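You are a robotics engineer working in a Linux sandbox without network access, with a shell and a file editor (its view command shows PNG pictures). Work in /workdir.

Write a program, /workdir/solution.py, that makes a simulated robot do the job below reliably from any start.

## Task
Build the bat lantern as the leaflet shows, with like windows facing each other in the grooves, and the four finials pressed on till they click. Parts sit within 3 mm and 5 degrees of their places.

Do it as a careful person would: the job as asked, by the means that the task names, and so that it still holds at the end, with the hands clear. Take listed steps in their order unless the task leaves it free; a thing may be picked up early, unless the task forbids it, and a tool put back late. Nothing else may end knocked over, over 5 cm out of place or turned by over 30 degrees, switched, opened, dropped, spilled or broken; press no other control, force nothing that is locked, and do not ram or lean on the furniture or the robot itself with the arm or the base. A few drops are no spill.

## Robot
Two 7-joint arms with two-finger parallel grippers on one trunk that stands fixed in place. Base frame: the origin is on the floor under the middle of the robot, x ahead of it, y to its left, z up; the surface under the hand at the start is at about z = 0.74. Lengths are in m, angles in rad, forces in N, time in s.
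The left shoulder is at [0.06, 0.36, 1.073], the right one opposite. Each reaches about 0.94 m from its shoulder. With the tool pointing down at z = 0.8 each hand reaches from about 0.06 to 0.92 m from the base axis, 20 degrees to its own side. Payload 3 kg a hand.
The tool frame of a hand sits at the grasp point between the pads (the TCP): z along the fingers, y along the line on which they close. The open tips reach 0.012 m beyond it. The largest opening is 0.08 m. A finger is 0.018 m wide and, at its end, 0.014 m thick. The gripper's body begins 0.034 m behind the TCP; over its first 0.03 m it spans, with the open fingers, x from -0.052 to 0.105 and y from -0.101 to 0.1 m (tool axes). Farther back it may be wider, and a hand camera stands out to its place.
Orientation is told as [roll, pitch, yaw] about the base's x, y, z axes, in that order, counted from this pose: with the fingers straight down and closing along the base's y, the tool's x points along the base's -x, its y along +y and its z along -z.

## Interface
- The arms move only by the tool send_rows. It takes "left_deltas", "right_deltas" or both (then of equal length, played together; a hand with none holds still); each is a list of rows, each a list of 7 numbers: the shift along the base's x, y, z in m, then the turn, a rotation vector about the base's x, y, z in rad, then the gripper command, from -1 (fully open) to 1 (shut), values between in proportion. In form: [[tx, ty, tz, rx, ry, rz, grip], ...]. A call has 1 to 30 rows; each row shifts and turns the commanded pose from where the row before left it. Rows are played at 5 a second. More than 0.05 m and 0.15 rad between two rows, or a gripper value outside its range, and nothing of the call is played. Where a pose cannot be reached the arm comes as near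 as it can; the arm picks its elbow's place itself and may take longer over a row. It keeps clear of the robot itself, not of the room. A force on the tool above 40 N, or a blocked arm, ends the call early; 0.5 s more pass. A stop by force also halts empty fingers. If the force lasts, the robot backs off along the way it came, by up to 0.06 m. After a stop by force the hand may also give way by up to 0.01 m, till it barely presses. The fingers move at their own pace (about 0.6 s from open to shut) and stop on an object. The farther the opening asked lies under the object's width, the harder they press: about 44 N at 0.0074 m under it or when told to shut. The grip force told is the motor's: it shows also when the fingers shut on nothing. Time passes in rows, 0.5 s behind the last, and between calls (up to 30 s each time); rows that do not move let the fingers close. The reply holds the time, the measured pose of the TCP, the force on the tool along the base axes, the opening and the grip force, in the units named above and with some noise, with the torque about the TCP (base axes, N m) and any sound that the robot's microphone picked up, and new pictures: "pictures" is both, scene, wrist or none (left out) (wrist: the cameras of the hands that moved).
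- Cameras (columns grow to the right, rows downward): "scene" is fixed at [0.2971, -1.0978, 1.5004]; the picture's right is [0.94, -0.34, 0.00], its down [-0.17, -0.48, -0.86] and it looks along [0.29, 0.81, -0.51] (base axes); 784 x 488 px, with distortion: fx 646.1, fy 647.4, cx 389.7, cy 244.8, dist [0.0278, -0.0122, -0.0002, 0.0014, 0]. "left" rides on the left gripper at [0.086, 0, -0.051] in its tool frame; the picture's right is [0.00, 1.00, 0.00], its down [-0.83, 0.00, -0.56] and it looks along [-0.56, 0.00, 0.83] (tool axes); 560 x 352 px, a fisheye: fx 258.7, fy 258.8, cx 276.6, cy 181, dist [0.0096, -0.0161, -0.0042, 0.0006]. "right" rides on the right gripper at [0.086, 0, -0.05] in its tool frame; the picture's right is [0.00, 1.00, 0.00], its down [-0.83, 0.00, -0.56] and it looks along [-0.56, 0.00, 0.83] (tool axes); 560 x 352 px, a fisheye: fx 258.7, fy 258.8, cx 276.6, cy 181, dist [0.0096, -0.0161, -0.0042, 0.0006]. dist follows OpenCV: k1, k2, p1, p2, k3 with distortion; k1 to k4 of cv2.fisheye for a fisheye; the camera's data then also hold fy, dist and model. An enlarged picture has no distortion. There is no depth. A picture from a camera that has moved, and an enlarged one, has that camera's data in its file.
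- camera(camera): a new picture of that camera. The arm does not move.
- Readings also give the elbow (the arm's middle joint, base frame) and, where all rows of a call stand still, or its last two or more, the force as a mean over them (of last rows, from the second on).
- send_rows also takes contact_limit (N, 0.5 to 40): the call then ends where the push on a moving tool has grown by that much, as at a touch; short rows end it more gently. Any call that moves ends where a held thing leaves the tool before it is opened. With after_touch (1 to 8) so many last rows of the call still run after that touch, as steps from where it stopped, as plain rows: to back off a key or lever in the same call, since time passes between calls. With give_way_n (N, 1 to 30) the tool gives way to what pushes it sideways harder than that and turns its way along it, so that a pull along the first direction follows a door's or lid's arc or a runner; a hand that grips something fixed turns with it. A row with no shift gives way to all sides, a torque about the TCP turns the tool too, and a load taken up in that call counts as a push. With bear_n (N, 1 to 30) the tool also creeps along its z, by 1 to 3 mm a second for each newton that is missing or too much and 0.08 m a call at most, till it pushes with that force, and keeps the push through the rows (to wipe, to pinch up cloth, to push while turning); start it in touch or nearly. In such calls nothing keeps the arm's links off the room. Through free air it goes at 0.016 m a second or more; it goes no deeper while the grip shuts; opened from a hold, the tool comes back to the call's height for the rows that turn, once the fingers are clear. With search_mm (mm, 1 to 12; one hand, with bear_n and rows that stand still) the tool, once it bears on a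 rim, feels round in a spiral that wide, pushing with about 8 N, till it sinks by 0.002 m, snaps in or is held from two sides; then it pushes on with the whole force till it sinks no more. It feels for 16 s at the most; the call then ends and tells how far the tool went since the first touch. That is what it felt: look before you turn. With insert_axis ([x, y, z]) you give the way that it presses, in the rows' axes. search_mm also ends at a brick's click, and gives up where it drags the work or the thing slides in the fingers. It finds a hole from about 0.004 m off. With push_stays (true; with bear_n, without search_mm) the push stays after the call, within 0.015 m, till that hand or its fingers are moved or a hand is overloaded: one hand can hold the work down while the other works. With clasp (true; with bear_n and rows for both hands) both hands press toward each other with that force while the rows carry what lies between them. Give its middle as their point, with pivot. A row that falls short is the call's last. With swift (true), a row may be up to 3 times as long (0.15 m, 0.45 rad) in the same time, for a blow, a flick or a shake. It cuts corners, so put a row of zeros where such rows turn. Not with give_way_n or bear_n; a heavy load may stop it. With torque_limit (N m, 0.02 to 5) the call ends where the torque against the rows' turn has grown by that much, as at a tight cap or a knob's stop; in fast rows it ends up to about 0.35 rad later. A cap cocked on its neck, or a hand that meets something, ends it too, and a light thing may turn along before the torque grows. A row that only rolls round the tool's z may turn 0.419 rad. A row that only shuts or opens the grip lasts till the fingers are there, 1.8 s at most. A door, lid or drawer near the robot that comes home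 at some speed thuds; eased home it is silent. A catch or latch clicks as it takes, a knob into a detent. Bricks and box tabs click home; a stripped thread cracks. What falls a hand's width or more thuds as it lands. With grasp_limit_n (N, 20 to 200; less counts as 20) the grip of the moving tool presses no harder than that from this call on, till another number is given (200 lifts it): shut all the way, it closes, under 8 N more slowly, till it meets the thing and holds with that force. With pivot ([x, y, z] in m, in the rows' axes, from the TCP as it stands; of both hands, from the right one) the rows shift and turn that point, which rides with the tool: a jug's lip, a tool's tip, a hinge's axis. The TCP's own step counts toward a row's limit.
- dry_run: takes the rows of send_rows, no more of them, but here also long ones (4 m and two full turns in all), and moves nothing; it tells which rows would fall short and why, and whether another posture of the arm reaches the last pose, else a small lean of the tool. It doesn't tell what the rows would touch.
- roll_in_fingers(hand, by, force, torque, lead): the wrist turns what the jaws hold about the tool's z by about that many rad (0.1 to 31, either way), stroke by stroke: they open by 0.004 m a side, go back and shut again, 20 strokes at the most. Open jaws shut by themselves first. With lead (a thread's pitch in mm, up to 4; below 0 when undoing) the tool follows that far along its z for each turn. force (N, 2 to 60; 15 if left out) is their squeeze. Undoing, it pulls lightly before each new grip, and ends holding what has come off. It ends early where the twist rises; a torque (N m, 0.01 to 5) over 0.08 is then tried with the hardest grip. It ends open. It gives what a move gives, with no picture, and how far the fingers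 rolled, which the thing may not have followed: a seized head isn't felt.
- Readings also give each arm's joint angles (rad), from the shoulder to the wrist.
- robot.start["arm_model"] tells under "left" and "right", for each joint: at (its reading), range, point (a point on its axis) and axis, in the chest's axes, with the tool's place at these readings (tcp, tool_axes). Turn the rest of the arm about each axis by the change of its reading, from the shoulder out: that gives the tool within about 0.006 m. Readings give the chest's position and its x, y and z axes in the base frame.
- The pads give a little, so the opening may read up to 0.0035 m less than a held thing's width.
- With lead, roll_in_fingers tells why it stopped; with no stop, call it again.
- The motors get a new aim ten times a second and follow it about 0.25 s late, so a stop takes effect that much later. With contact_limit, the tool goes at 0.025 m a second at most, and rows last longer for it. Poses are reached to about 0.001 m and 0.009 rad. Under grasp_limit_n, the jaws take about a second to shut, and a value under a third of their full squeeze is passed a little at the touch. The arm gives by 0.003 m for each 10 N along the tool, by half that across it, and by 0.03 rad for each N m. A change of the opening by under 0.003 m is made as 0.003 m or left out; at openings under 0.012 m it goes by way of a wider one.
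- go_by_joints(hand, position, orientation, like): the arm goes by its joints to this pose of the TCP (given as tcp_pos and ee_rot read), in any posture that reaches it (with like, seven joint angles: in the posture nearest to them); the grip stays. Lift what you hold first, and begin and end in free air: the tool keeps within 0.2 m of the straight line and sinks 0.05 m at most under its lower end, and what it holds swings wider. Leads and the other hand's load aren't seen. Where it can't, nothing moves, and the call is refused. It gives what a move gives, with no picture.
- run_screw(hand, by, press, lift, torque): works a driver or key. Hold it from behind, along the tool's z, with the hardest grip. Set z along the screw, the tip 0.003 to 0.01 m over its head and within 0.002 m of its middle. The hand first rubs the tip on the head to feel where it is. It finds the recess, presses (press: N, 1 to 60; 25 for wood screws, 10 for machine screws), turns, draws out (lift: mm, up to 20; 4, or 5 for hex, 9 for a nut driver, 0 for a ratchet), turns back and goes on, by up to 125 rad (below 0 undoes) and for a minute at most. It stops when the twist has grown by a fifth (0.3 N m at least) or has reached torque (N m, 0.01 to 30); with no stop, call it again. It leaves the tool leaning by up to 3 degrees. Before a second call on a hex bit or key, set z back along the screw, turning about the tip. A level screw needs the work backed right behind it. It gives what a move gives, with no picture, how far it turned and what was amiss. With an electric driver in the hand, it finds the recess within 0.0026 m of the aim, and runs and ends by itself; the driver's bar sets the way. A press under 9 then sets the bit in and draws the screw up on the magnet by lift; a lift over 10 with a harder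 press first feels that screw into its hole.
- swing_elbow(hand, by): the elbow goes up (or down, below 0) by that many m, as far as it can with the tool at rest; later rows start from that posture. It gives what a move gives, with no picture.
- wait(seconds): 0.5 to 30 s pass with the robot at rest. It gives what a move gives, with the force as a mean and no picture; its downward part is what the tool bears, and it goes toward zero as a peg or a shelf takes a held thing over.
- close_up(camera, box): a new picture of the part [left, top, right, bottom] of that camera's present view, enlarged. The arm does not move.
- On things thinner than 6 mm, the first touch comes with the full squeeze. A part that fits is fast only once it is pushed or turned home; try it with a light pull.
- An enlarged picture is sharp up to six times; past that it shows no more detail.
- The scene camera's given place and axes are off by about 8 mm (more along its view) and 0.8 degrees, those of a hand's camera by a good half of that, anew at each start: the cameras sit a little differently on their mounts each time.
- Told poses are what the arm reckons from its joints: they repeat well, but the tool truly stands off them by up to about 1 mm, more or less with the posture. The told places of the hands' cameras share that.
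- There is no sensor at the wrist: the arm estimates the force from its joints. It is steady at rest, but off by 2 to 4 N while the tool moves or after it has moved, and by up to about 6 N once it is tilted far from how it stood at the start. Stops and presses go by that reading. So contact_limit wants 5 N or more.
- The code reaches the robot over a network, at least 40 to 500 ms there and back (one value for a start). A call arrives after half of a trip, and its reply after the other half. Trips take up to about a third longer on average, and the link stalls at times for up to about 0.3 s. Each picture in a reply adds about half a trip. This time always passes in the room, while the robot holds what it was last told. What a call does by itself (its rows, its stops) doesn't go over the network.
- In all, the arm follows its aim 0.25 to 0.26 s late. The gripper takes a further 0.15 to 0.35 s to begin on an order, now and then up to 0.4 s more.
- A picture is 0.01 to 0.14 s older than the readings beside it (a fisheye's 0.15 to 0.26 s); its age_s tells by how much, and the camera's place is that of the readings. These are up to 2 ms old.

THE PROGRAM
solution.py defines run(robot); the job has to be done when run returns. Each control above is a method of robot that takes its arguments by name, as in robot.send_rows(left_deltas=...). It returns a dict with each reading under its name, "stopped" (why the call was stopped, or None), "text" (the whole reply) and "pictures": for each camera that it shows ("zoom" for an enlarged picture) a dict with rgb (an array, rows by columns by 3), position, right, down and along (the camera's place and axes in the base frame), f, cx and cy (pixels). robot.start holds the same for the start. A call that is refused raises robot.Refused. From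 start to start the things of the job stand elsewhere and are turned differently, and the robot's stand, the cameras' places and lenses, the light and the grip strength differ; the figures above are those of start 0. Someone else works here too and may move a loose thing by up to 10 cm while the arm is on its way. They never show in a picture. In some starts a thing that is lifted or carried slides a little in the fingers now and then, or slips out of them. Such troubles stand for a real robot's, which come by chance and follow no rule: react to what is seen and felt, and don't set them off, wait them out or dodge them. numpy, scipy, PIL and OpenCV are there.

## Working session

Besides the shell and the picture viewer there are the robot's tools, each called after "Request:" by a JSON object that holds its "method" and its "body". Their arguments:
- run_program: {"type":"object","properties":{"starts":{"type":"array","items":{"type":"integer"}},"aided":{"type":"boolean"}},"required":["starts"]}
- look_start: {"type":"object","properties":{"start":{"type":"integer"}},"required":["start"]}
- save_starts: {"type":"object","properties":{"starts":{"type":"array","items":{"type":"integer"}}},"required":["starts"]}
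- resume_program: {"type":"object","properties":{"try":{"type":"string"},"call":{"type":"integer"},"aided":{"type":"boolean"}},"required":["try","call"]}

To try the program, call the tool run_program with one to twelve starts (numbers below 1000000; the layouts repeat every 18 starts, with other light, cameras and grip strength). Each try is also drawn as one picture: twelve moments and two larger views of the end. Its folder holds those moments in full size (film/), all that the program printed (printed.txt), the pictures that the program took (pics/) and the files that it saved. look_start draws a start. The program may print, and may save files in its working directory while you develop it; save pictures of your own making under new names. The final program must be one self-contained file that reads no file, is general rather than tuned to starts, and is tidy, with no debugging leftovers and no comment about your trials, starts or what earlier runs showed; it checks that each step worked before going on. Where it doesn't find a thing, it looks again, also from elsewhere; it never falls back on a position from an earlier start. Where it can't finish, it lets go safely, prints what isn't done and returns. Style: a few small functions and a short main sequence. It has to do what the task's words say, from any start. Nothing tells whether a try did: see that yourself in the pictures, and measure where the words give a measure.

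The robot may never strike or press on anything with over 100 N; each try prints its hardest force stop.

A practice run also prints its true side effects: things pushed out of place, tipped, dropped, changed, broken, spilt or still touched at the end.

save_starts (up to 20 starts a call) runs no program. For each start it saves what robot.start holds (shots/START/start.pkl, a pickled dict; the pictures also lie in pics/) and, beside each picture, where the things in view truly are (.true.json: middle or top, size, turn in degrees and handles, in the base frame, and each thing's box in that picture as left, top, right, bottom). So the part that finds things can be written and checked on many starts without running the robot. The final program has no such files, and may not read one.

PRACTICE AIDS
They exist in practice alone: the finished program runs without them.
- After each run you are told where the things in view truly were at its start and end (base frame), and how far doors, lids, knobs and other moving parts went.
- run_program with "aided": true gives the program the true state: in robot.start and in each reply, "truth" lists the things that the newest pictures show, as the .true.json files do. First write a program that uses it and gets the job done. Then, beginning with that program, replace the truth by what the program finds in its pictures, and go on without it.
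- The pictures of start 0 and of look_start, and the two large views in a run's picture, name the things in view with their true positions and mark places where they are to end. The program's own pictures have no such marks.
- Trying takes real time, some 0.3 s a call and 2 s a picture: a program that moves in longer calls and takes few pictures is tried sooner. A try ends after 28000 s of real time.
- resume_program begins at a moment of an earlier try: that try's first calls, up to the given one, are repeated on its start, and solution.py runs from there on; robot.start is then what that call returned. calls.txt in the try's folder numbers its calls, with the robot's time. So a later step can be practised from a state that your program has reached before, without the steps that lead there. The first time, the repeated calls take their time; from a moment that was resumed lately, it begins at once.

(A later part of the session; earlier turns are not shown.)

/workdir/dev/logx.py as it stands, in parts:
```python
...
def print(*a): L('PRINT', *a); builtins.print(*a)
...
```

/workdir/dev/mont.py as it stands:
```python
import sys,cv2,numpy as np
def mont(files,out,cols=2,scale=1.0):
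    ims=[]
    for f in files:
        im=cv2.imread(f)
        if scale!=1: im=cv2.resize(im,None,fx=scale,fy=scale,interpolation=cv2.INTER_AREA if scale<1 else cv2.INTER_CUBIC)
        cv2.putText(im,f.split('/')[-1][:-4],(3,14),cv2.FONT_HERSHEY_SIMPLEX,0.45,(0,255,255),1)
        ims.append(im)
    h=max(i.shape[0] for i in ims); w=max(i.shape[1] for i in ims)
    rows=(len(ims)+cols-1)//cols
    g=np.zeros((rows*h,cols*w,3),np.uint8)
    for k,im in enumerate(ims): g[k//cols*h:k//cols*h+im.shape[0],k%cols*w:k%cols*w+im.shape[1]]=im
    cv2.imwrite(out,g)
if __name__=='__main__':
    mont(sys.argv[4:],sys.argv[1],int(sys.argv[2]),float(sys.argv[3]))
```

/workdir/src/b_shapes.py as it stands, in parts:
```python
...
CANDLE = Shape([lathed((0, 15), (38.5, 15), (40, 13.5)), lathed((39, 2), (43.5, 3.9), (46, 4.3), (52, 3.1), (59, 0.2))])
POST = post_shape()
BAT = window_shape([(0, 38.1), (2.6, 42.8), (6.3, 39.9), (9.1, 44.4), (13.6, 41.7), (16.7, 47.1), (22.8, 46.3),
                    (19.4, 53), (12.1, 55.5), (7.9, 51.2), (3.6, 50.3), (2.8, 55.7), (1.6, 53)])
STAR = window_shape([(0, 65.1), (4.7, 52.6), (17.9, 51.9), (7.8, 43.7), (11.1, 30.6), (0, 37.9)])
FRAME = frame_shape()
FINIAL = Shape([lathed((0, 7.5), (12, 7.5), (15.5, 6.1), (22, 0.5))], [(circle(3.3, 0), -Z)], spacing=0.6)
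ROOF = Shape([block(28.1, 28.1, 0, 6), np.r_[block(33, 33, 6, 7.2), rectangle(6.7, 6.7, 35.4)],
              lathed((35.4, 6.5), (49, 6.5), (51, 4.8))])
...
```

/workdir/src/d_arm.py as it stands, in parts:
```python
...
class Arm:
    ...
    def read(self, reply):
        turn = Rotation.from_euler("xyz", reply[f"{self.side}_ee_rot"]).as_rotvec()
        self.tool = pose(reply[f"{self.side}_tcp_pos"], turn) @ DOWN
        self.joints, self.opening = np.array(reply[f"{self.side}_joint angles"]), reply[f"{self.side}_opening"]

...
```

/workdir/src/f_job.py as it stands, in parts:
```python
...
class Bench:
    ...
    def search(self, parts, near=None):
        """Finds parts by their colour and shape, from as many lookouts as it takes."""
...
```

```bash
cd /workdir && awk '$1>1115 && $1<1290' runs/020_start56/log.txt | cut -c1-225 | head -60
```

```text
1115.2    nof#210 FINIAL sh 0.92 (0.92/162) moved [0.91, -0.54, 1.33] [0.36, 1.26, 1.38] at [502.7, 194.2, 740.6] rpy[-0.3, 1.1, -28.6] TRUTH d[-0.1, 0.2, 0.6] yaw -15.0 tilt 0
1115.2 advance =========== finial #13 try 3 call 583
1115.2   -> plan_for finial w15 left -28/1>-99/0 seat cost 3.4 goal [611.0, -97.0, 860.0]
1124.4    nof#211 FINIAL sh 0.68 (0.70/189) moved [-0.63, 0.19, 1.12] [0.74, 0.23, 0.24] at [502.2, 194.3, 740.5] rpy[0.2, 1.7, -28.4] TRUTH d[-0.5, 0.1, 0.5] yaw -15.0 tilt 0
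1130.2       play l {'contact_limit': 7} err [-0.09, 0.16, -0.2] [-0.05, 0.16, 0.07] z 753.3 F [-0.3, 0.4, 0.3] w 0.0238 
1133.6   -> pick w 0.0136
1138.0    nof#212 LANTERN sh 0.77 (0.78/1159) moved [-0.17, -0.14, -0.1] [0.06, -0.02, 0.08] at [657.6, -62.8, 745.2] rpy[0.1, -0.0, -8.6] TRUTH d[-0.4, -0.8, -0.8] yaw -99.0 tilt 0
1138.0    nof#213 LANTERN sh 0.54 (0.54/2578) moved [0.47, 0.97, -0.54] [0.03, -0.01, 0.14] at [658.1, -61.8, 744.6] rpy[0.1, -0.0, -8.4] TRUTH d[0.1, 0.2, -1.4] yaw -99.0 tilt 0
1138.0    nof#214 FINIAL sh 0.94 (0.94/107) moved [-0.2, -0.44, 0.61] [0.63, -0.09, 0.01] at [610.4, -97.1, 895.1] rpy[0.0, 0.6, -99.0] TRUTH d[-0.6, -1.2, 0.1] yaw -85.0 tilt 2
1138.0    nof#215 FRAME sh 0.98 (0.98/598) moved [-0.03, -0.05, -0.06] [0.29, -0.09, -0.04] at [656.9, -63.2, 856.5] rpy[1.9, 0.1, -9.0] TRUTH d[-0.1, 0.8, 0.5] yaw -99.0 tilt 2
1138.0   -> aim goal [611.2, -96.6, 859.5] rpy[0.0, 0.0, -99.0] hold [-0.6, -0.1, 13.2] rpy[180.0, -0.6, 180.0]
1149.1       play l {'contact_limit': 7} err [0.6, -1.1, 4.9] [-0.03, -0.17, 0.0] z 871.1 F [-0.1, 0.1, 0.3] w 0.0136 stopped in row 20 toucha
1151.3       play l {'bear_n': 24, 'insert_axis': [0, 0, -1]} err  z 869.9 F [-0.1, 0.4, 24.3] w 0.0136 
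1151.3   -> push_in True off [3.82, -3.54, -2.75] [-0.1, -0.67, -0.01]
1155.4       play l {} err [-3.3, 2.7, -15.7] [0.28, 0.3, -0.0] z 905.2 F [0.4, 0.2, 0.3] w 0.0238 
1155.4    nof#216 LANTERN sh 0.77 (0.77/1113) moved [0.81, 0.62, 0.11] [-0.02, 0.03, -0.07] at [658.4, -62.1, 745.4] rpy[-0.0, 0.0, -8.6] TRUTH d[0.4, -0.1, -0.6] yaw -99.0 tilt 0
1155.4    nof#217 LANTERN sh 0.59 (0.59/2485) moved [0.65, 1.37, -0.87] [0.02, -0.02, 0.25] at [659.1, -60.8, 744.5] rpy[-0.0, 0.0, -8.4] TRUTH d[1.1, 1.2, -1.5] yaw -99.0 tilt 0
1155.4    nof#218 FINIAL sh 0.84 (0.82/178 0.86/168) moved [3.58, -1.69, -0.92] [1.67, 1.17, 1.69] at [614.8, -98.3, 858.5] rpy[1.5, 1.4, -7.3] TRUTH d[-0.0, 0.4, 0.5] yaw -81.0 tilt 2
1155.4   -> advance off 4.6
1155.4 advance =========== finial #13 try 4 call 601
1155.4   -> plan_for finial w15 right 22/-14>80/-15 seat cost 5.0 goal [612.0, -96.0, 860.0]
1171.3    nof#219 FINIAL sh 0.67 (0.70/129) moved [0.79, -0.34, -0.91] [-0.5, 0.08, -5.69] at [615.6, -98.6, 857.6] rpy[1.0, 1.4, -13.0] TRUTH d[0.8, 0.1, -0.4] yaw -81.0 tilt 2
1179.8       play r {'contact_limit': 7} err [-0.06, -0.88, -0.18] [0.2, -0.04, -0.07] z 873.0 F [0.6, -0.3, 0.2] w 0.0255 
1183.5   -> pick w 0.0136
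1187.1    nof#220 LANTERN sh 0.61 (0.62/1778) moved [0.13, 0.39, -0.48] [0.01, 0.04, 0.65] at [658.5, -61.7, 744.8] rpy[0.0, 0.0, -8.0] TRUTH d[0.5, 0.3, -1.2] yaw -99.0 tilt 0
1187.1    nof#221 LANTERN sh 0.83 (0.83/2832) moved [1.13, -4.15, -1.21] [-0.01, -0.03, -0.34] at [659.7, -65.9, 743.6] rpy[-0.0, 0.0, -8.3] TRUTH d[1.7, -3.9, -2.4] yaw -99.0 tilt 0
1187.1    nof#222 FINIAL sh 0.96 (0.98/116 0.93/116) moved [-0.05, -1.82, 0.17] [2.2, -0.28, 0.05] at [611.9, -96.0, 894.2] rpy[0.3, -2.6, 81.3] TRUTH d[0.8, -0.5, 0.2] yaw -17.0 tilt 2
1187.1    nof#223 FRAME sh 0.96 (0.97/630 0.96/767) moved [0.25, 0.02, -0.17] [-0.18, -0.18, -0.3] at [658.3, -62.1, 855.9] rpy[1.7, -0.1, -8.7] TRUTH d[0.3, 0.9, -0.1] yaw -99.0 tilt 2
1187.1   -> aim goal [612.7, -95.7, 858.9] rpy[0.0, 0.0, 81.3] hold [4.5, -0.3, 14.5] rpy[-179.9, -12.8, 179.9]
1199.9       play r {'contact_limit': 7} err [0.3, -0.5, 5.46] [0.0, 0.0, 0.0] z 873.1 F [0.6, 0.9, 1.4] w 0.0136 stopped in row 18 toucha
1202.1       play r {'bear_n': 24, 'insert_axis': [0, 0, -1]} err  z 868.8 F [-0.8, -5.5, 25.2] w 0.014 
1202.1   -> push_in True off [3.73, -1.94, -5.29] [0.53, -0.7, -0.22]
1206.2       play r {} err [-3.8, 2.0, -14.3] [-0.19, 0.65, 0.03] z 905.3 F [1.1, 0.4, -1.7] w 0.0238 
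1206.2    nof#224 LANTERN sh 0.56 (0.56/1773) moved [-0.09, 0.8, -0.65] [-0.0, 0.15, -0.39] at [658.4, -60.9, 744.6] rpy[-0.0, 0.2, -8.4] TRUTH d[0.5, 1.1, -1.4] yaw -99.0 tilt 0
1206.2    nof#225 LANTERN sh 0.83 (0.82/2771) moved [1.34, -4.55, -0.86] [-0.01, -0.04, -0.26] at [659.8, -65.5, 743.8] rpy[-0.0, 0.1, -8.6] TRUTH d[1.8, -3.5, -2.2] yaw -99.0 tilt 0
1206.2    nof#226 FINIAL sh 0.87 (0.77/172 0.96/168) moved [1.27, 1.63, -1.16] [0.4, -0.31, -1.22] at [613.9, -94.1, 857.8] rpy[0.4, -0.2, -9.9] TRUTH d[0.9, -0.1, -0.2] yaw -21.0 tilt 2
1206.2   -> advance off 1.8
1206.2 advance =========== finial #13 try 5 call 623
1221.0       play r {'contact_limit': 7} err [0.67, 0.27, 2.45] [-0.1, -0.06, 0.08] z 891.2 F [0.0, 0.5, 3.4] w 0.0 
1223.2       play r {'bear_n': 30, 'insert_axis': [0, 0, -1]} err  z 882.5 F [0.2, -7.7, 28.7] w 0.0 
1225.0       play r {} err [-4.4, 2.5, -15.5] [0.13, 0.93, 0.06] z 917.0 F [0.9, -1.0, 0.1] w 0.0 
1225.0 PRINT the finial has not clicked
1227.9 advance =========== finial #13 try 6 call 632
1234.8       play r {'contact_limit': 7} err [0.37, 0.07, 2.45] [0.3, -0.29, -0.09] z 891.2 F [0.7, -0.3, 3.6] w 0.0 
1237.1       play r {'bear_n': 30, 'insert_axis': [0, 0, -1]} err  z 882.7 F [-0.9, -8.7, 27.5] w 0.0 
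1238.9       play r {} err [-4.4, 1.7, -16.1] [-0.09, 0.74, 0.46] z 916.6 F [0.0, 0.8, -0.2] w 0.0 
1238.9 PRINT the finial has not clicked
1242.0 advance =========== finial #13 try 7 call 640
1249.5       play r {'contact_limit': 7} err [0.27, 0.17, 2.35] [-0.06, -0.36, -0.09] z 891.1 F [1.1, -0.8, 3.3] w 0.0 
1251.7       play r {'bear_n': 30, 'insert_axis': [0, 0, -1]} err  z 882.4 F [0.4, -9.3, 28.8] w 0.0 
1253.6       play r {} err [-4.7, 2.2, -15.9] [0.07, 1.03, 0.35] z 916.5 F [-0.6, 0.0, -0.5] w 0.0 
1253.6 PRINT the finial has not clicked
1256.6 advance =========== finial #14 try 3 call 648
1256.6   -> plan_for finial w15 left 178/-30>0/44 aside cost 13.3 goal [492.0, 117.0, 741.0]
1268.9    nof#227 FINIAL sh 0.84 (0.83/168) moved [0.2, -0.21, 0.93] [5.84, 1.06, -0.44] at [462.9, -2.9, 747.7] rpy[105.0, 85.7, 104.3] TRUTH d[-0.1, 0.0, 0.5] yaw -90.0 tilt 90
1274.4       play l {'contact_limit': 7} err [-0.39, -0.29, 0.15] [0.04, 0.11, -0.07] z 757.4 F [1.2, 0.4, 2.0] w 0.0238 
1278.1   -> pick w 0.0136
1286.1    nof#228 LANTERN sh 0.63 (0.63/2669) moved [0.06, 1.46, 0.29] [-0.0, -0.02, -0.04] at [658.5, -59.5, 744.9] rpy[-0.0, 0.1, -8.4] TRUTH d[0.5, 1.5, -1.1] yaw -99.0 tilt 0
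1286.1    nof#229 FINIAL sh 0.76 (0.63/140 0.92/121) moved [1.27, -0.23, 0.96] [0.32, -1.5, 0.03] at [493.6, 116.8, 771.9] rpy[0.0, -16.4, 0.2] TRUTH d[-0.5, -0.2, -0.6] yaw 17.0 tilt 15
```

```bash
cd /workdir && awk '$1>26.3 && $1<46' runs/020_start56/log.txt | cut -c1-210; grep -h "calibrate" runs/0{16,18,19,20}_*/log.txt | sed -E 's/.*mount \[([^]]*)\].*/\1/' | awk -F, '{printf "%s\n",$3}' | sort -n | tr '\n' ' '; awk '$1>526 && $1<695' runs/020_start56/log.txt | grep -v LANTERN | cut -c1-200 | head -32
```

```text
  32.2    fit#17 OPEN_PADS sh 0.46 (0.67/161 0.25/161) moved [4.01, -5.51, 8.95] [-0.46, 0.77, -0.82] at [400.8, -319.6, 1104.4] rpy[179.8, 31.3, -130.9] 
  32.2    fit#18 OPEN_PADS sh 0.50 (0.67/161 0.33/161) moved [0.94, -6.37, 9.36] [-0.11, 1.14, -1.48] at [397.7, -320.5, 1104.9] rpy[179.2, 31.3, -131.9] 
  32.2    fit#19 OPEN_PADS sh 0.50 (0.69/161 0.32/161) moved [-4.46, -8.24, 8.11] [-0.18, -0.08, -0.88] at [392.3, -322.4, 1103.6] rpy[-179.7, 32.0, -130.7] 
  32.2    fit#20 OPEN_PADS sh 0.45 (0.53/161 0.38/161) moved [2.24, -5.62, 6.82] [-0.49, 0.31, -0.5] at [399.0, -319.7, 1102.3] rpy[-179.8, 31.5, -130.3] 
  32.2    fit#21 OPEN_PADS sh 0.50 (0.67/161 0.33/161) moved [1.03, -6.36, 9.24] [-0.18, 0.95, -1.39] at [397.8, -320.5, 1104.7] rpy[179.4, 31.3, -131.7] 
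  32.2    fit#22 OPEN_PADS sh 0.39 (0.73/161 0.14/161) moved [-9.37, -10.07, 7.7] [-0.06, 0.71, -0.18] at [387.4, -324.2, 1103.2] rpy[179.5, 31.6, -130.4] 
  32.2    fit#23 OPEN_PADS sh 0.48 (0.67/161 0.29/161) moved [-0.14, 0.0, 0.12] [0.1, -0.52, -0.45] at [400.6, -319.6, 1104.6] rpy[-179.9, 31.7, -131.2] 
  32.2    fit#24 OPEN_PADS sh 0.50 (0.67/161 0.34/161) moved [0.01, 0.09, -0.1] [-0.14, -0.03, -0.21] at [397.7, -320.4, 1104.8] rpy[179.3, 31.2, -132.0] 
  32.2    fit#25 OPEN_PADS sh 0.52 (0.70/161 0.35/161) moved [-0.47, -0.12, -0.26] [-0.16, -0.23, -0.05] at [391.8, -322.5, 1103.3] rpy[-179.4, 32.0, -130.6] 
  32.2    fit#26 OPEN_PADS sh 0.45 (0.54/161 0.38/161) moved [0.01, 0.03, 0.0] [-0.14, 0.12, -0.04] at [399.0, -319.7, 1102.3] rpy[-179.8, 31.3, -130.4] 
  32.2    fit#27 OPEN_PADS sh 0.51 (0.68/161 0.33/161) moved [0.04, 0.05, -0.11] [-0.11, -0.1, -0.09] at [397.8, -320.4, 1104.6] rpy[179.6, 31.3, -131.7] 
  32.2    fit#28 OPEN_PADS sh 0.82 (0.72/161 0.90/161) moved [-2.49, -0.84, -0.1] [-0.32, -0.15, 0.14] at [384.9, -325.0, 1103.1] rpy[179.9, 31.4, -130.1] 
  37.4       play r {} err [-1.36, -2.11, -1.43] [-0.11, 0.21, -0.13] z 971.4 F [0.5, 0.5, 0.3] w 0.0801 
  37.4    fit#29 BASE sh 0.88 (0.88/738) moved [1.9, -1.02, -0.67] [-0.07, -0.28, -0.08] at [658.5, -66.3, 746.2] rpy[-0.0, -0.3, -7.6] TRUTH d[1.4, -1.3, 0.2] yaw -97.0 tilt 0
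  41.4    fit#30 BASE sh 0.99 (0.99/738) moved [-0.05, 1.97, -0.07] [0.17, 0.04, -0.03] at [657.4, -64.0, 745.9] rpy[0.2, 0.1, -7.5] TRUTH d[0.5, 1.0, -0.1] yaw -97.0 tilt 0
  45.4    fit#31 BASE sh 0.99 (0.99/738) moved [-0.67, -0.54, -0.37] [-0.04, 0.01, 0.03] at [656.5, -65.5, 745.4] rpy[-0.0, 0.0, -7.4] TRUTH d[-0.5, -0.5, -0.6] yaw -97.0 tilt 0
  45.4   -> calibrate mount [-2.7, -0.7, 17.8] rpy[-0.2, 0.2, -0.3] base [656.9, -65.0, 745.6] rpy[0.0, 0.0, -7.4]TRUTH d[-0.1, -0.0, -0.4] yaw -97.0 tilt 0
 -9.7  -8.8  -7.9  -7.8  -7.5  -7.4  -6.3  -6.2  -5.8  -4.9  -4.6  -4.4  -4.2  -4.2  -4.1  -3.9  -3.6  -3.5  -3.3  -3.3  -3.2  -3.2  -2.9  -2.3  -2.1  -2.0  -1.8  -1.8  -1.8  -1.7  -1.5  -1.4  -1.2  -1.0  -1.0  -1.0  -1.0  -0.9  -0.8  -0.7  -0.7  -0.7  -0.3  -0.0  -0.0  -0.0  0.1  0.1  0.2  0.5  0.6  0.6  0.6  0.7  1.1  1.2  1.3  1.8  1.8  2.0  3.1  3.4  3.7  3.7  3.8  3.8  3.9  4.4  4.4  4.5  4.5  5.0  5.0  5.1  5.3  5.5  5.7  6.0  6.1  6.1  6.5  6.6  6.7  7.4  7.5  7.8  8.2  8.3  8.4  8.5  8.6  8.7  8.9  10.0  10.0  17.8  535.6    nof#128 STAR sh 0.75 (0.81/252 0.75/594) moved [0.64, -0.17, 0.06] [-0.58, -0.08, 0.14] at [732.5, -338.7, 745.3] rpy[-0.1, 0.6, 82.7] TRUTH d[0.4, -1.3, -0.7] yaw -97.0 tilt 0
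 543.6       play r {'contact_limit': 7} err [-0.57, -0.56, -1.12] [0.38, -0.09, 0.0] z 827.0 F [-0.3, 1.1, -0.1] w 0.0126 
 547.3   -> pick w 0.0024
 552.2    nof#131 STAR sh 0.81 (0.83/375 0.80/649) moved [0.5, -0.63, -0.76] [-0.16, -0.23, -0.17] at [650.0, -109.3, 877.4] rpy[-0.3, 0.1, -9.0] TRUTH d[0.1, -1.0, -0.6] yaw 171.0 tilt 0
 552.2    nof#132 POST sh 0.86 (0.85/331 0.87/342) moved [-0.0, 0.01, -0.04] [-0.09, 0.0, 0.22] at [689.8, -115.6, 752.5] rpy[-0.2, -0.1, -8.0] TRUTH d[-0.3, -1.4, -0.5] yaw -97.0 tilt 0
 552.2    nof#133 POST sh 0.88 (0.83/478 0.91/571) moved [-0.0, 0.05, 0.09] [-0.09, -0.06, 0.32] at [610.7, -102.3, 752.2] rpy[-0.0, -0.0, -9.2] TRUTH d[-0.3, -0.3, -0.8] yaw -99.0 tilt 0
 552.2   -> aim goal [650.1, -108.8, 761.9] rpy[0.0, 0.0, -9.5] hold [-1.2, -0.5, 82.1] rpy[179.9, 0.2, -179.8]
 567.0       play r {'contact_limit': 7} err [-0.42, 0.52, -0.4] [0.04, 0.27, -0.04] z 922.6 F [-0.9, 0.0, 0.0] w 0.0024 
 571.6       play r {'contact_limit': 10} err [-0.32, 0.42, -0.6] [0.04, 0.27, -0.04] z 848.4 F [0.3, 0.0, -1.0] w 0.0024 
 574.1       play r {'contact_limit': 8} err [-0.62, -0.18, 2.5] [-0.11, 0.06, -0.04] z 843.5 F [-1.3, 1.0, 3.7] w 0.0024 
 574.1   -> slide_in True off [-0.7, -0.35, -0.5] [-0.11, 0.06, -0.04]
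 577.6       play r {} err [0.0, -0.6, -2.3] [0.0, 0.0, 0.0] z 891.2 F [-0.7, -0.3, -0.4] w 0.0126 
 577.6    nof#136 STAR sh 0.62 (0.54/101 0.68/165) moved [1.2, -1.04, -2.67] [1.64, -0.87, 1.09] at [651.3, -109.9, 759.2] rpy[1.8, -0.6, -8.4] TRUTH d[0.6, -3.2, -2.8] yaw 171.0 tilt 0
 577.6   -> advance off 5.5
 577.6 advance =========== star window #9 try 2 call 304
 577.6   -> plan_for star window w3 right -8/-1>-9/0 seat cost 2.1 goal [650.0, -109.0, 762.0]
 584.8    nof#138 STAR sh 0.68 (0.64/101 0.72/166) moved [-0.1, 0.28, 0.31] [-0.4, -0.09, -0.76] at [651.2, -109.6, 759.5] rpy[1.4, -0.8, -9.2] TRUTH d[0.5, -2.6, -2.5] yaw 171.0 tilt 0
 594.0       play r {'contact_limit': 7} err [0.08, 0.47, -0.07] [-0.14, 0.21, 0.08] z 841.9 F [0.3, -1.8, 0.9] w 0.0126 
 597.7   -> pick w 0.0024
 600.0    nof#141 STAR sh 0.83 (0.86/376 0.82/646) moved [-2.08, -0.33, 1.6] [-0.09, 0.64, -0.13] at [648.0, -108.8, 880.3] rpy[-0.0, 0.5, -9.3] TRUTH d[-0.6, -0.8, -0.7] yaw 171.0 tilt 1
 600.0    nof#142 POST sh 0.84 (0.84/329 0.83/341) moved [-0.06, 0.09, 0.13] [0.03, -0.11, 0.69] at [689.2, -115.3, 752.6] rpy[-0.2, -0.3, -7.1] TRUTH d[-1.0, -1.1, -0.4] yaw -97.0 tilt 0
 600.0    nof#143 POST sh 0.85 (0.81/464 0.87/571) moved [0.12, 0.02, 0.17] [-0.22, -0.07, -1.33] at [610.3, -102.4, 752.3] rpy[-0.3, -0.1, -10.3] TRUTH d[-0.8, -0.1, -0.7] yaw -101.0 tilt 0
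 600.0   -> aim goal [649.4, -108.6, 762.0] rpy[0.0, 0.0, -9.6] hold [2.0, -0.6, 80.8] rpy[179.8, -0.6, -179.9]
 615.2       play r {'contact_limit': 7} err [0.17, -0.15, 0.7] [-0.19, 0.02, 0.13] z 922.5 F [1.1, -0.8, -0.4] w 0.0024 
 619.8       play r {'contact_limit': 10} err [0.27, -0.15, 0.2] [-0.02, -0.01, -0.15] z 848.0 F [-0.4, 0.2, -0.5] w 0.0024 
 622.4       play r {'contact_limit': 8} err [0.87, 0.55, 2.2] [-0.02, -0.01, -0.15] z 842.0 F [-0.1, -0.6, 4.6] w 0.0024 
 622.4   -> slide_in True off [0.88, 0.53, -0.8] [-0.02, -0.01, -0.15]
 625.9       play r {} err [-0.5, -1.1, -1.8] [0.0, 0.0, 0.0] z 890.2 F [0.5, -0.7, 1.4] w 0.0126 
 625.9    nof#146 STAR sh 0.66 (0.65/99 0.68/168) moved [2.81, -0.48, -2.35] [1.37, -0.5, 0.97] at [652.3, -109.1, 759.6] rpy[1.4, -0.3, -8.6] TRUTH d[0.9, -2.2, -2.4] yaw 171.0 tilt 0
 625.9   -> advance off 4.4
 625.9 advance =========== star window #9 try 3 call 329
 625.9   -> plan_for star window w3 right 171/1>-9/0 seat cost 2.4 goal [650.0, -109.0, 762.0]
```

```bash
cd /workdir && python3 dev/mont.py /tmp/m.png 2 0.6 runs/020_start56/f158.jpg runs/020_start56/f218.jpg runs/020_start56/f223.jpg runs/020_start56/f226.jpg
```

```text
(no output)
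```

View /tmp/m.png

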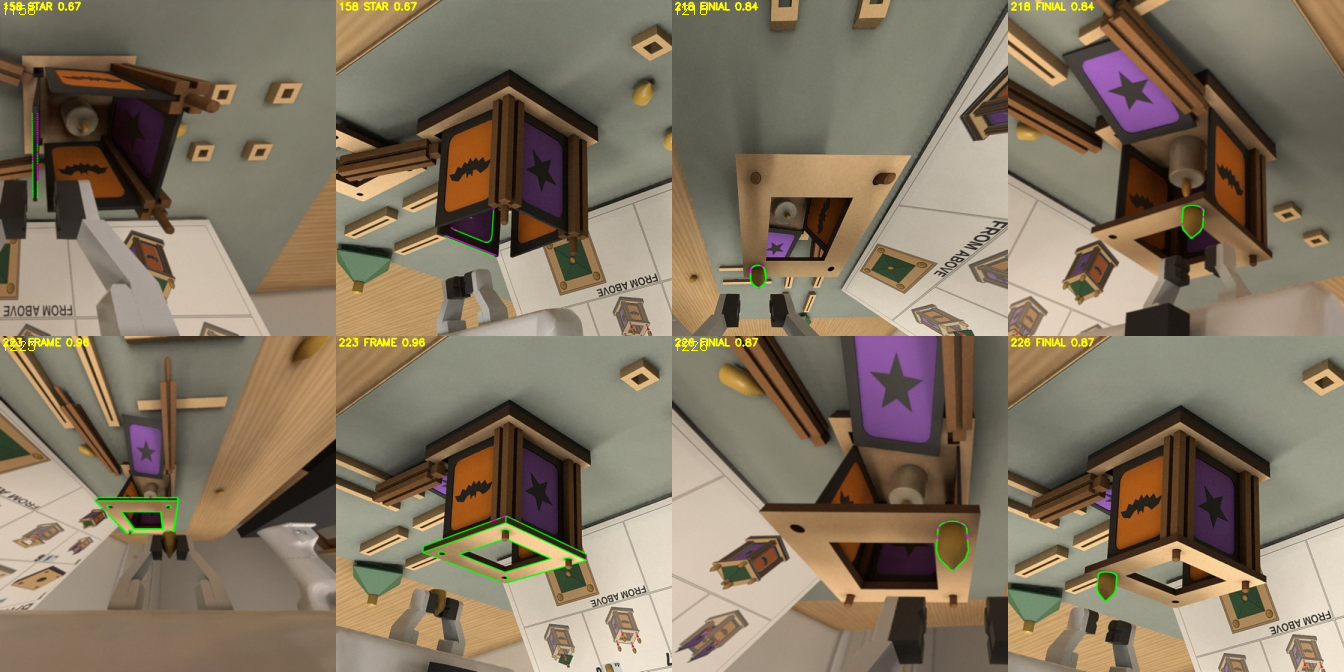

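```bash
cd /workdir && awk '$1>=639 && $1<695' runs/020_start56/log.txt | cut -c1-210 | head -30; echo; awk '$1>735 && $1<777' runs/020_start56/log.txt | grep -E "POST|LANTERN" | cut -c1-200
python3 - <<'EOF'
import re,glob,numpy as np,collections
D=collections.defaultdict(list); O=collections.defaultdict(list)
for f in sorted(glob.glob('/workdir/runs/0[12][06789]_start*/log.txt')):
    if '010_' in f or '020_start56' in f: continue
    L=open(f).read().split('\n'); 
    for i,l in enumerate(L):
        if '-> aim goal' in l:
            j=i-1; blk=[]
            while re.search(r'nof#\d+ (?!LANTERN)',L[j]): blk.append(L[j]); j-=1
            held=re.search(r'nof#\d+ (\w+)',blk[-1]).group(1) if blk else '?'
            for b in blk[:-1]:
                m=re.search(r'nof#\d+ (\w+) sh ([\d.]+) \((.*?)\)',b); D[held,m.group(1)].append((float(m.group(2)),m.group(3),f[14:25]))
        if 'advance off' in l: O[re.search(r'(BAT|STAR|POST|FINIAL|ROOF|FRAME|CANDLE)',L[i-1]+'CANDLE').group(1)].append(l.split()[-1])
for k,v in D.items(): v.sort(); print(k,len(v),v[:4])
print(dict(O))
EOF
```

```text
 639.6    nof#147 LANTERN sh 0.91 (0.91/2889) moved [-0.35, 0.36, 1.37] [0.01, -0.01, 0.08] at [656.5, -68.6, 747.0] rpy[0.0, -0.0, -8.9] TRUTH d[-0.5, 0.4, 1.0] yaw -99.0 tilt 0
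 639.6    nof#148 STAR sh 0.68 (0.57/100 0.73/171) moved [-2.5, 3.35, 2.25] [-1.06, -0.23, -0.87] at [649.8, -105.8, 761.9] rpy[0.4, -0.7, -9.5] TRUTH d[-1.8, 2.0, -0.1] yaw 171.0 tilt 0
 639.6 PRINT the star window has moved
 644.8 advance =========== star window #9 try 4 call 336
 644.8   -> plan_for star window w3 right -9/14>-9/14 seat cost 3.5 goal [650.0, -109.0, 762.0]
 654.5    nof#149 LANTERN sh 0.91 (0.91/2852) moved [-0.3, 0.34, 1.35] [0.01, -0.01, 0.07] at [656.5, -68.6, 747.0] rpy[0.0, -0.0, -8.9] TRUTH d[-0.5, 0.4, 1.0] yaw -99.0 tilt 0
 654.5    nof#150 STAR sh 0.69 (0.71/128 0.68/169) moved [0.52, 2.78, -0.52] [2.76, -0.35, 0.35] at [650.3, -103.0, 761.4] rpy[3.2, -0.6, -9.2] TRUTH d[-1.6, 2.6, -0.7] yaw 171.0 tilt 0
 662.8       play r {'contact_limit': 7} err [0.17, -0.55, -0.31] [0.17, -0.05, 0.2] z 843.3 F [0.2, 0.6, -0.4] w 0.0126 
 666.5   -> pick w 0.0024
 668.7    nof#151 LANTERN sh 0.64 (0.64/2382) moved [0.45, 6.61, 0.13] [-0.07, -0.05, 0.29] at [657.3, -62.4, 745.4] rpy[-0.1, -0.1, -8.7] TRUTH d[-0.7, 0.7, -0.6] yaw -99.0 tilt 0
 668.7    nof#152 LANTERN sh 0.71 (0.71/2960) moved [0.37, -0.54, 1.44] [0.0, 0.0, 0.11] at [657.7, -62.9, 746.9] rpy[-0.1, -0.1, -8.6] TRUTH d[-0.4, 0.1, 0.9] yaw -99.0 tilt 0
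 668.7    nof#153 STAR sh 0.85 (0.94/366 0.79/640) moved [1.1, -0.34, -0.08] [0.13, 0.56, 0.07] at [650.6, -108.6, 877.8] rpy[0.0, 0.7, -9.5] TRUTH d[-0.8, -0.7, -0.2] yaw 170.0 tilt 1
 668.7    nof#154 POST sh 0.53 (0.69/318 0.39/331) moved [-0.35, 2.36, 0.25] [-0.28, -0.21, -0.49] at [690.5, -105.8, 753.1] rpy[-0.4, -0.5, -7.0] TRUTH d[-14.0, -76.3, 0.1] yaw 171.0 tilt 0
 668.7    nof#155 POST sh 0.46 (0.38/342 0.50/564) moved [2.47, 0.18, 0.19] [-0.7, -0.86, 1.95] at [614.2, -95.9, 752.7] rpy[-0.8, -1.1, -7.8] TRUTH d[23.2, 60.1, 40.7] yaw 82.0 tilt 91
 668.7   -> aim goal [650.9, -101.9, 762.2] rpy[0.0, 0.0, -9.0] hold [-21.3, -0.1, 79.4] rpy[-180.0, 14.4, 179.9]
 684.2       play r {'contact_limit': 7} err [0.13, 0.23, 0.08] [-0.24, -0.0, -0.13] z 923.4 F [-0.2, 1.1, -1.2] w 0.0024 
 688.8       play r {'contact_limit': 10} err [0.03, -0.07, -0.52] [-0.22, 0.11, -0.13] z 848.8 F [-0.3, -1.1, 0.4] w 0.0024 
 691.3       play r {'contact_limit': 8} err [0.63, 0.33, 2.08] [0.03, -0.05, 0.26] z 843.4 F [-0.2, -0.5, 5.5] w 0.0024 
 691.3   -> slide_in True off [0.7, 0.38, -0.92] [0.03, -0.05, 0.26]
 694.8       play r {} err [-0.4, 0.3, -2.0] [0.0, 0.0, 0.0] z 891.4 F [0.9, -0.2, -0.9] w 0.0126 
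 694.8    nof#156 LANTERN sh 0.55 (0.55/2467) moved [-0.05, -0.75, 0.07] [-0.09, -0.07, -0.03] at [657.2, -63.1, 745.3] rpy[-0.1, -0.1, -8.7] TRUTH d[-0.8, -0.1, -0.7] yaw -99.0 tilt 0
 694.8    nof#157 LANTERN sh 0.72 (0.72/2887) moved [0.47, 0.42, 1.71] [0.01, 0.0, 0.16] at [657.7, -62.7, 747.1] rpy[-0.1, -0.1, -8.6] TRUTH d[-0.3, 0.3, 1.1] yaw -99.0 tilt 0
 694.8    nof#158 STAR sh 0.67 (0.67/104 0.64/171) moved [-0.45, -0.8, -1.32] [1.4, -0.5, 0.4] at [650.5, -102.7, 760.8] rpy[1.5, -0.3, -8.6] TRUTH d[-1.9, -0.8, -1.2] yaw 171.0 tilt 2
 694.8   -> advance SEATED
 694.8 advance =========== top frame #10 try 1 call 359
 694.8   -> plan_for top frame w23 right 82/0>81/0 seat cost 1.8 goal [657.0, -63.0, 856.0]

 759.5    nof#164 LANTERN sh 0.72 (0.72/1833) moved [0.66, 0.65, 0.22] [-0.0, -0.01, 0.56] at [657.9, -62.5, 745.5] rpy[0.0, -0.0, -8.1] TRUTH d[-0.1, 0.5, -0.5] yaw -99.0 tilt 0
 759.5    nof#165 LANTERN sh 0.49 (0.49/2713) moved [-0.05, 0.75, 0.96] [0.0, 0.0, -0.14] at [657.8, -61.7, 746.5] rpy[0.0, -0.0, -8.3] TRUTH d[-0.2, 1.3, 0.5] yaw -99.0 tilt 0
 759.5    nof#167 POST sh 0.57 (0.55/211) moved [-0.42, -0.02, -0.07] [0.24, -1.07, -0.88] at [691.4, -108.0, 752.8] rpy[0.2, -1.3, -6.9] TRUTH d[-13.9, -79.1, -0.2] yaw 171.0 tilt 0
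 759.5    nof#168 POST sh 0.79 (0.79/576) moved [0.25, -0.07, 0.06] [0.24, 0.35, 0.12] at [703.3, -28.7, 752.5] rpy[0.2, 0.6, -9.2] TRUTH d[-0.1, -0.0, -0.5] yaw 171.0 tilt 0
 759.5    nof#169 POST sh 0.00 (-) moved [0.0, 0.0, 0.0] [0.0, 0.0, 0.0] at [612.7, -96.6, 752.6] rpy[-0.2, -0.1, -9.2] TRUTH d[11.6, 60.7, 43.6] yaw 81.0 tilt 95
 759.5    nof#170 POST sh 0.92 (0.91/455) moved [-0.13, 0.11, -0.01] [-0.03, 0.02, 0.27] at [623.8, -16.6, 752.3] rpy[0.2, 0.2, -8.1] TRUTH d[-0.0, 0.2, -0.7] yaw -99.0 tilt 0
 776.9    nof#171 LANTERN sh 0.78 (0.78/1327) moved [-0.14, -0.17, 0.24] [0.23, -0.11, -0.48] at [657.8, -62.6, 745.5] rpy[0.2, -0.1, -8.6] TRUTH d[-0.3, 0.3, -0.5] yaw -99.0 tilt 0
 776.9    nof#172 LANTERN sh 0.53 (0.53/1953) moved [0.48, 0.72, 0.58] [0.01, 0.01, 0.3] at [658.2, -61.9, 746.1] rpy[0.3, -0.1, -8.3] TRUTH d[0.2, 1.1, 0.1] yaw -99.0 tilt 0
('BAT', 'POST') 204 [(0.84, '0.85/723 0.84/602', '016_start21'), (0.85, '0.84/720 0.86/556', '018_start39'), (0.87, '0.84/383 0.88/586', '018_start37'), (0.87, '0.84/723 0.90/725', '018_start39')]
('STAR', 'POST') 178 [(0.75, '0.74/306 0.77/361', '016_start35'), (0.83, '0.94/257 0.75/349', '020_start59'), (0.84, '0.72/541 0.93/725', '019_start49'), (0.84, '0.85/418 0.84/361', '016_start32')]
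('FRAME', 'POST') 104 [(0.57, '- 0.56/166', '020_start58'), (0.62, '- 0.62/112', '020_start58'), (0.65, '0.66/533 0.56/129', '016_start21'), (0.67, '0.72/554 0.48/121', '016_start26')]
('FINIAL', 'FRAME') 92 [(0.89, '0.84/671 0.93/750', '020_start59'), (0.89, '0.86/673 0.91/750', '016_start35'), (0.89, '0.87/697 0.91/779', '016_start27'), (0.89, '0.89/704 0.88/778', '016_start24')]
('ROOF', 'FRAME') 22 [(0.84, '0.77/418 0.89/602', '016_start27'), (0.86, '0.85/418 0.89/605', '020_start63'), (0.9, '0.95/418 0.87/591', '016_start35'), (0.91, '0.94/418 0.89/592', '016_start32')]
{'FINIAL': ['1.7', '1.7', '1.9'], 'POST': ['90.5', '100.2', '71.9', '69.5'], 'BAT': ['23.9', '23.8', '61.4', '62.6', '64.1', '64.2', '64.3', '64.5', '64.2', '64.5', '64.4', '64.3', '64.4', '64.4', '64.5', '64.3', '64.5', '64.2', '64.4', '64.2', '64.2', '64.3'], 'FRAME': ['43.7', '35.3'], 'ROOF': ['112.8', '31.0'], 'CANDLE': ['27.6']}
```

```bash
cd /workdir && awk '$1>=169 && $1<222' runs/020_start56/log.txt | cut -c1-210 | sed -n 3,22p; awk '$1>=262 && $1<312' runs/020_start56/log.txt | cut -c1-210 | sed -n 4,14p; for r in 016 018 019 020; do echo $r $(cat runs/${r}_*/log.txt | grep -c "search_mm") $(cat runs/${r}_*/log.txt | grep -c "push_in True") $(cat runs/${r}_*/log.txt | grep -c "push_in False") $(cat runs/${r}_*/log.txt | grep -c "slide_in True") $(cat runs/${r}_*/log.txt | grep -c "slide_in False"); done
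```

```text
 169.5    nof#62 CANDLE sh 0.89 (0.93/176 0.83/127) moved [0.25, -0.16, 0.44] [0.01, 0.09, 1.06] at [657.8, -65.6, 756.0] rpy[-0.0, 0.1, -6.3] TRUTH d[-0.1, -0.6, 0.5] yaw 64.0 tilt 0
 169.5   -> advance SEATED
 169.5 advance =========== post #2 try 1 call 109
 169.5   -> plan_for post w18 right -7/0>-7/0 seat cost 2.5 goal [692.0, -110.0, 752.0]
 176.6    nof#63 POST sh 0.89 (0.89/470) moved [0.39, 1.08, 1.01] [0.05, 0.2, 0.13] at [668.4, 99.5, 746.3] rpy[0.0, 0.2, -7.3] TRUTH d[-0.3, -0.5, 0.3] yaw -97.0 tilt 0
 182.5       play r {'contact_limit': 7} err [-0.52, 0.31, 0.19] [-0.17, -0.15, 0.23] z 838.0 F [0.2, -0.5, 0.7] w 0.0283 
 186.2   -> pick w 0.0178
 188.9    nof#64 LANTERN sh 0.94 (0.94/740) moved [-0.37, -0.89, 0.06] [0.02, 0.0, -0.06] at [657.0, -66.2, 745.3] rpy[0.0, 0.0, -7.4] TRUTH d[-0.0, -1.2, -0.7] yaw -97.0 tilt 0
 188.9    nof#65 LANTERN sh 0.98 (0.98/893) moved [-0.18, 0.34, 0.91] [-0.01, -0.01, -0.08] at [656.8, -65.8, 746.3] rpy[0.0, -0.0, -7.5] TRUTH d[-0.2, -0.8, 0.3] yaw -97.0 tilt 0
 188.9    nof#66 POST sh 0.91 (0.90/485 0.92/629) moved [-1.64, 0.32, 0.73] [0.26, 0.08, -0.08] at [691.5, -110.4, 787.2] rpy[0.0, 0.2, -7.4] TRUTH d[-0.4, -1.4, 0.2] yaw -98.0 tilt 0
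 188.9   -> aim goal [691.5, -111.0, 751.8] rpy[0.0, 0.0, -7.4] hold [1.1, 0.1, 92.0] rpy[-179.8, -0.1, -179.9]
 198.1       play r {'contact_limit': 7} err [-0.1, 0.6, 14.84] [0.0, 0.0, 0.0] z 852.2 F [-0.2, -0.6, 0.9] w 0.0178 stopped in row 8 touchan
 215.9       TEXT ['the right tool went since the first touch: [0.0003, -0.0031, -0.0011]']
 215.9       play r {'bear_n': 10, 'insert_axis': [0, 0, -1], 'search_mm': 3} err  z 843.6 F [1.5, 3.6, 6.8] w 0.0178 
 217.8       play r {'contact_limit': 7} err [-0.7, -1.2, 5.94] [-0.24, 0.32, 0.92] z 843.3 F [0.7, 2.4, 0.0] w 0.0178 stopped in row 6 touchan
 217.8   -> push_in True off [-0.15, -3.27, -0.51] [0.49, 0.05, -0.05]
 220.8    nof#67 LANTERN sh 0.91 (0.91/711) moved [0.87, -3.54, 0.17] [-0.05, 0.01, -1.61] at [657.9, -69.7, 745.5] rpy[-0.1, 0.0, -9.0] TRUTH d[-0.1, -0.7, -0.5] yaw -99.0 tilt 0
 220.8    nof#68 LANTERN sh 0.98 (0.98/893) moved [0.22, -0.66, 0.5] [0.0, -0.01, -0.14] at [658.1, -70.4, 745.9] rpy[-0.0, -0.0, -9.2] TRUTH d[0.1, -1.4, -0.1] yaw -99.0 tilt 0
 220.8    nof#69 POST sh 0.92 (0.94/470 0.90/599) moved [-0.63, -4.52, 0.88] [0.04, 0.13, 0.01] at [690.9, -115.5, 752.7] rpy[0.0, 0.1, -7.4] TRUTH d[-0.0, -0.6, -0.3] yaw -98.0 tilt 0
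 220.8   -> advance SEATED
 283.7    nof#78 LANTERN sh 0.93 (0.92/1430) moved [0.0, -0.23, 1.01] [-0.05, -0.04, 0.02] at [657.6, -69.2, 746.3] rpy[-0.0, -0.0, -9.0] TRUTH d[-0.4, -0.2, 0.3] yaw -99.0 tilt 0
 283.7    nof#79 LANTERN sh 0.97 (0.97/1295) moved [0.58, 1.62, -0.57] [0.01, 0.01, 0.08] at [658.2, -67.6, 745.7] rpy[-0.0, -0.0, -8.9] TRUTH d[0.2, 1.4, -0.3] yaw -99.0 tilt 0
 283.7    nof#80 POST sh 0.87 (0.91/485 0.83/589) moved [-1.11, 0.43, 2.03] [0.29, 0.52, 0.06] at [609.5, -102.3, 790.7] rpy[0.1, 0.8, -8.7] TRUTH d[-0.7, -0.6, 1.7] yaw -99.0 tilt 0
 283.7   -> aim goal [611.8, -102.5, 752.8] rpy[0.0, 0.0, -9.0] hold [1.5, 0.3, 90.8] rpy[-179.8, -0.6, 179.9]
 289.4       play l {'contact_limit': 7} err [-0.3, -0.4, 14.67] [0.13, 0.09, 0.06] z 851.8 F [0.0, -0.2, -1.4] w 0.0178 stopped in row 8 touchan
 307.0       TEXT ['the left tool went since the first touch: [0.0019, -0.001, -0.0009]']
 307.0       play l {'bear_n': 10, 'insert_axis': [0, 0, -1], 'search_mm': 3} err  z 843.6 F [1.2, 0.8, 7.0] w 0.0178 
 309.0       play l {'contact_limit': 7} err [-1.1, 0.0, 6.67] [-0.09, 0.13, 0.57] z 843.8 F [1.8, -0.8, 0.3] w 0.0178 stopped in row 7 touchan
 309.0   -> push_in True off [1.49, -1.1, 0.22] [-0.07, -0.24, -0.13]
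 311.9    nof#81 LANTERN sh 0.92 (0.92/1751) moved [-0.98, -1.63, 1.1] [-0.11, 0.02, -0.6] at [656.7, -70.9, 746.4] rpy[-0.1, 0.0, -9.6] TRUTH d[-0.3, -0.9, 0.4] yaw -100.0 tilt 0
 311.9    nof#82 LANTERN sh 0.96 (0.96/1496) moved [0.56, 1.82, -0.64] [0.01, 0.01, 0.04] at [657.2, -69.1, 745.7] rpy[-0.1, 0.0, -9.6] TRUTH d[0.2, 1.0, -0.3] yaw -100.0 tilt 0
016 20 125 28 44 5
018 10 60 1 40 11
019 14 60 1 35 4
020 18 129 2 50 4
```

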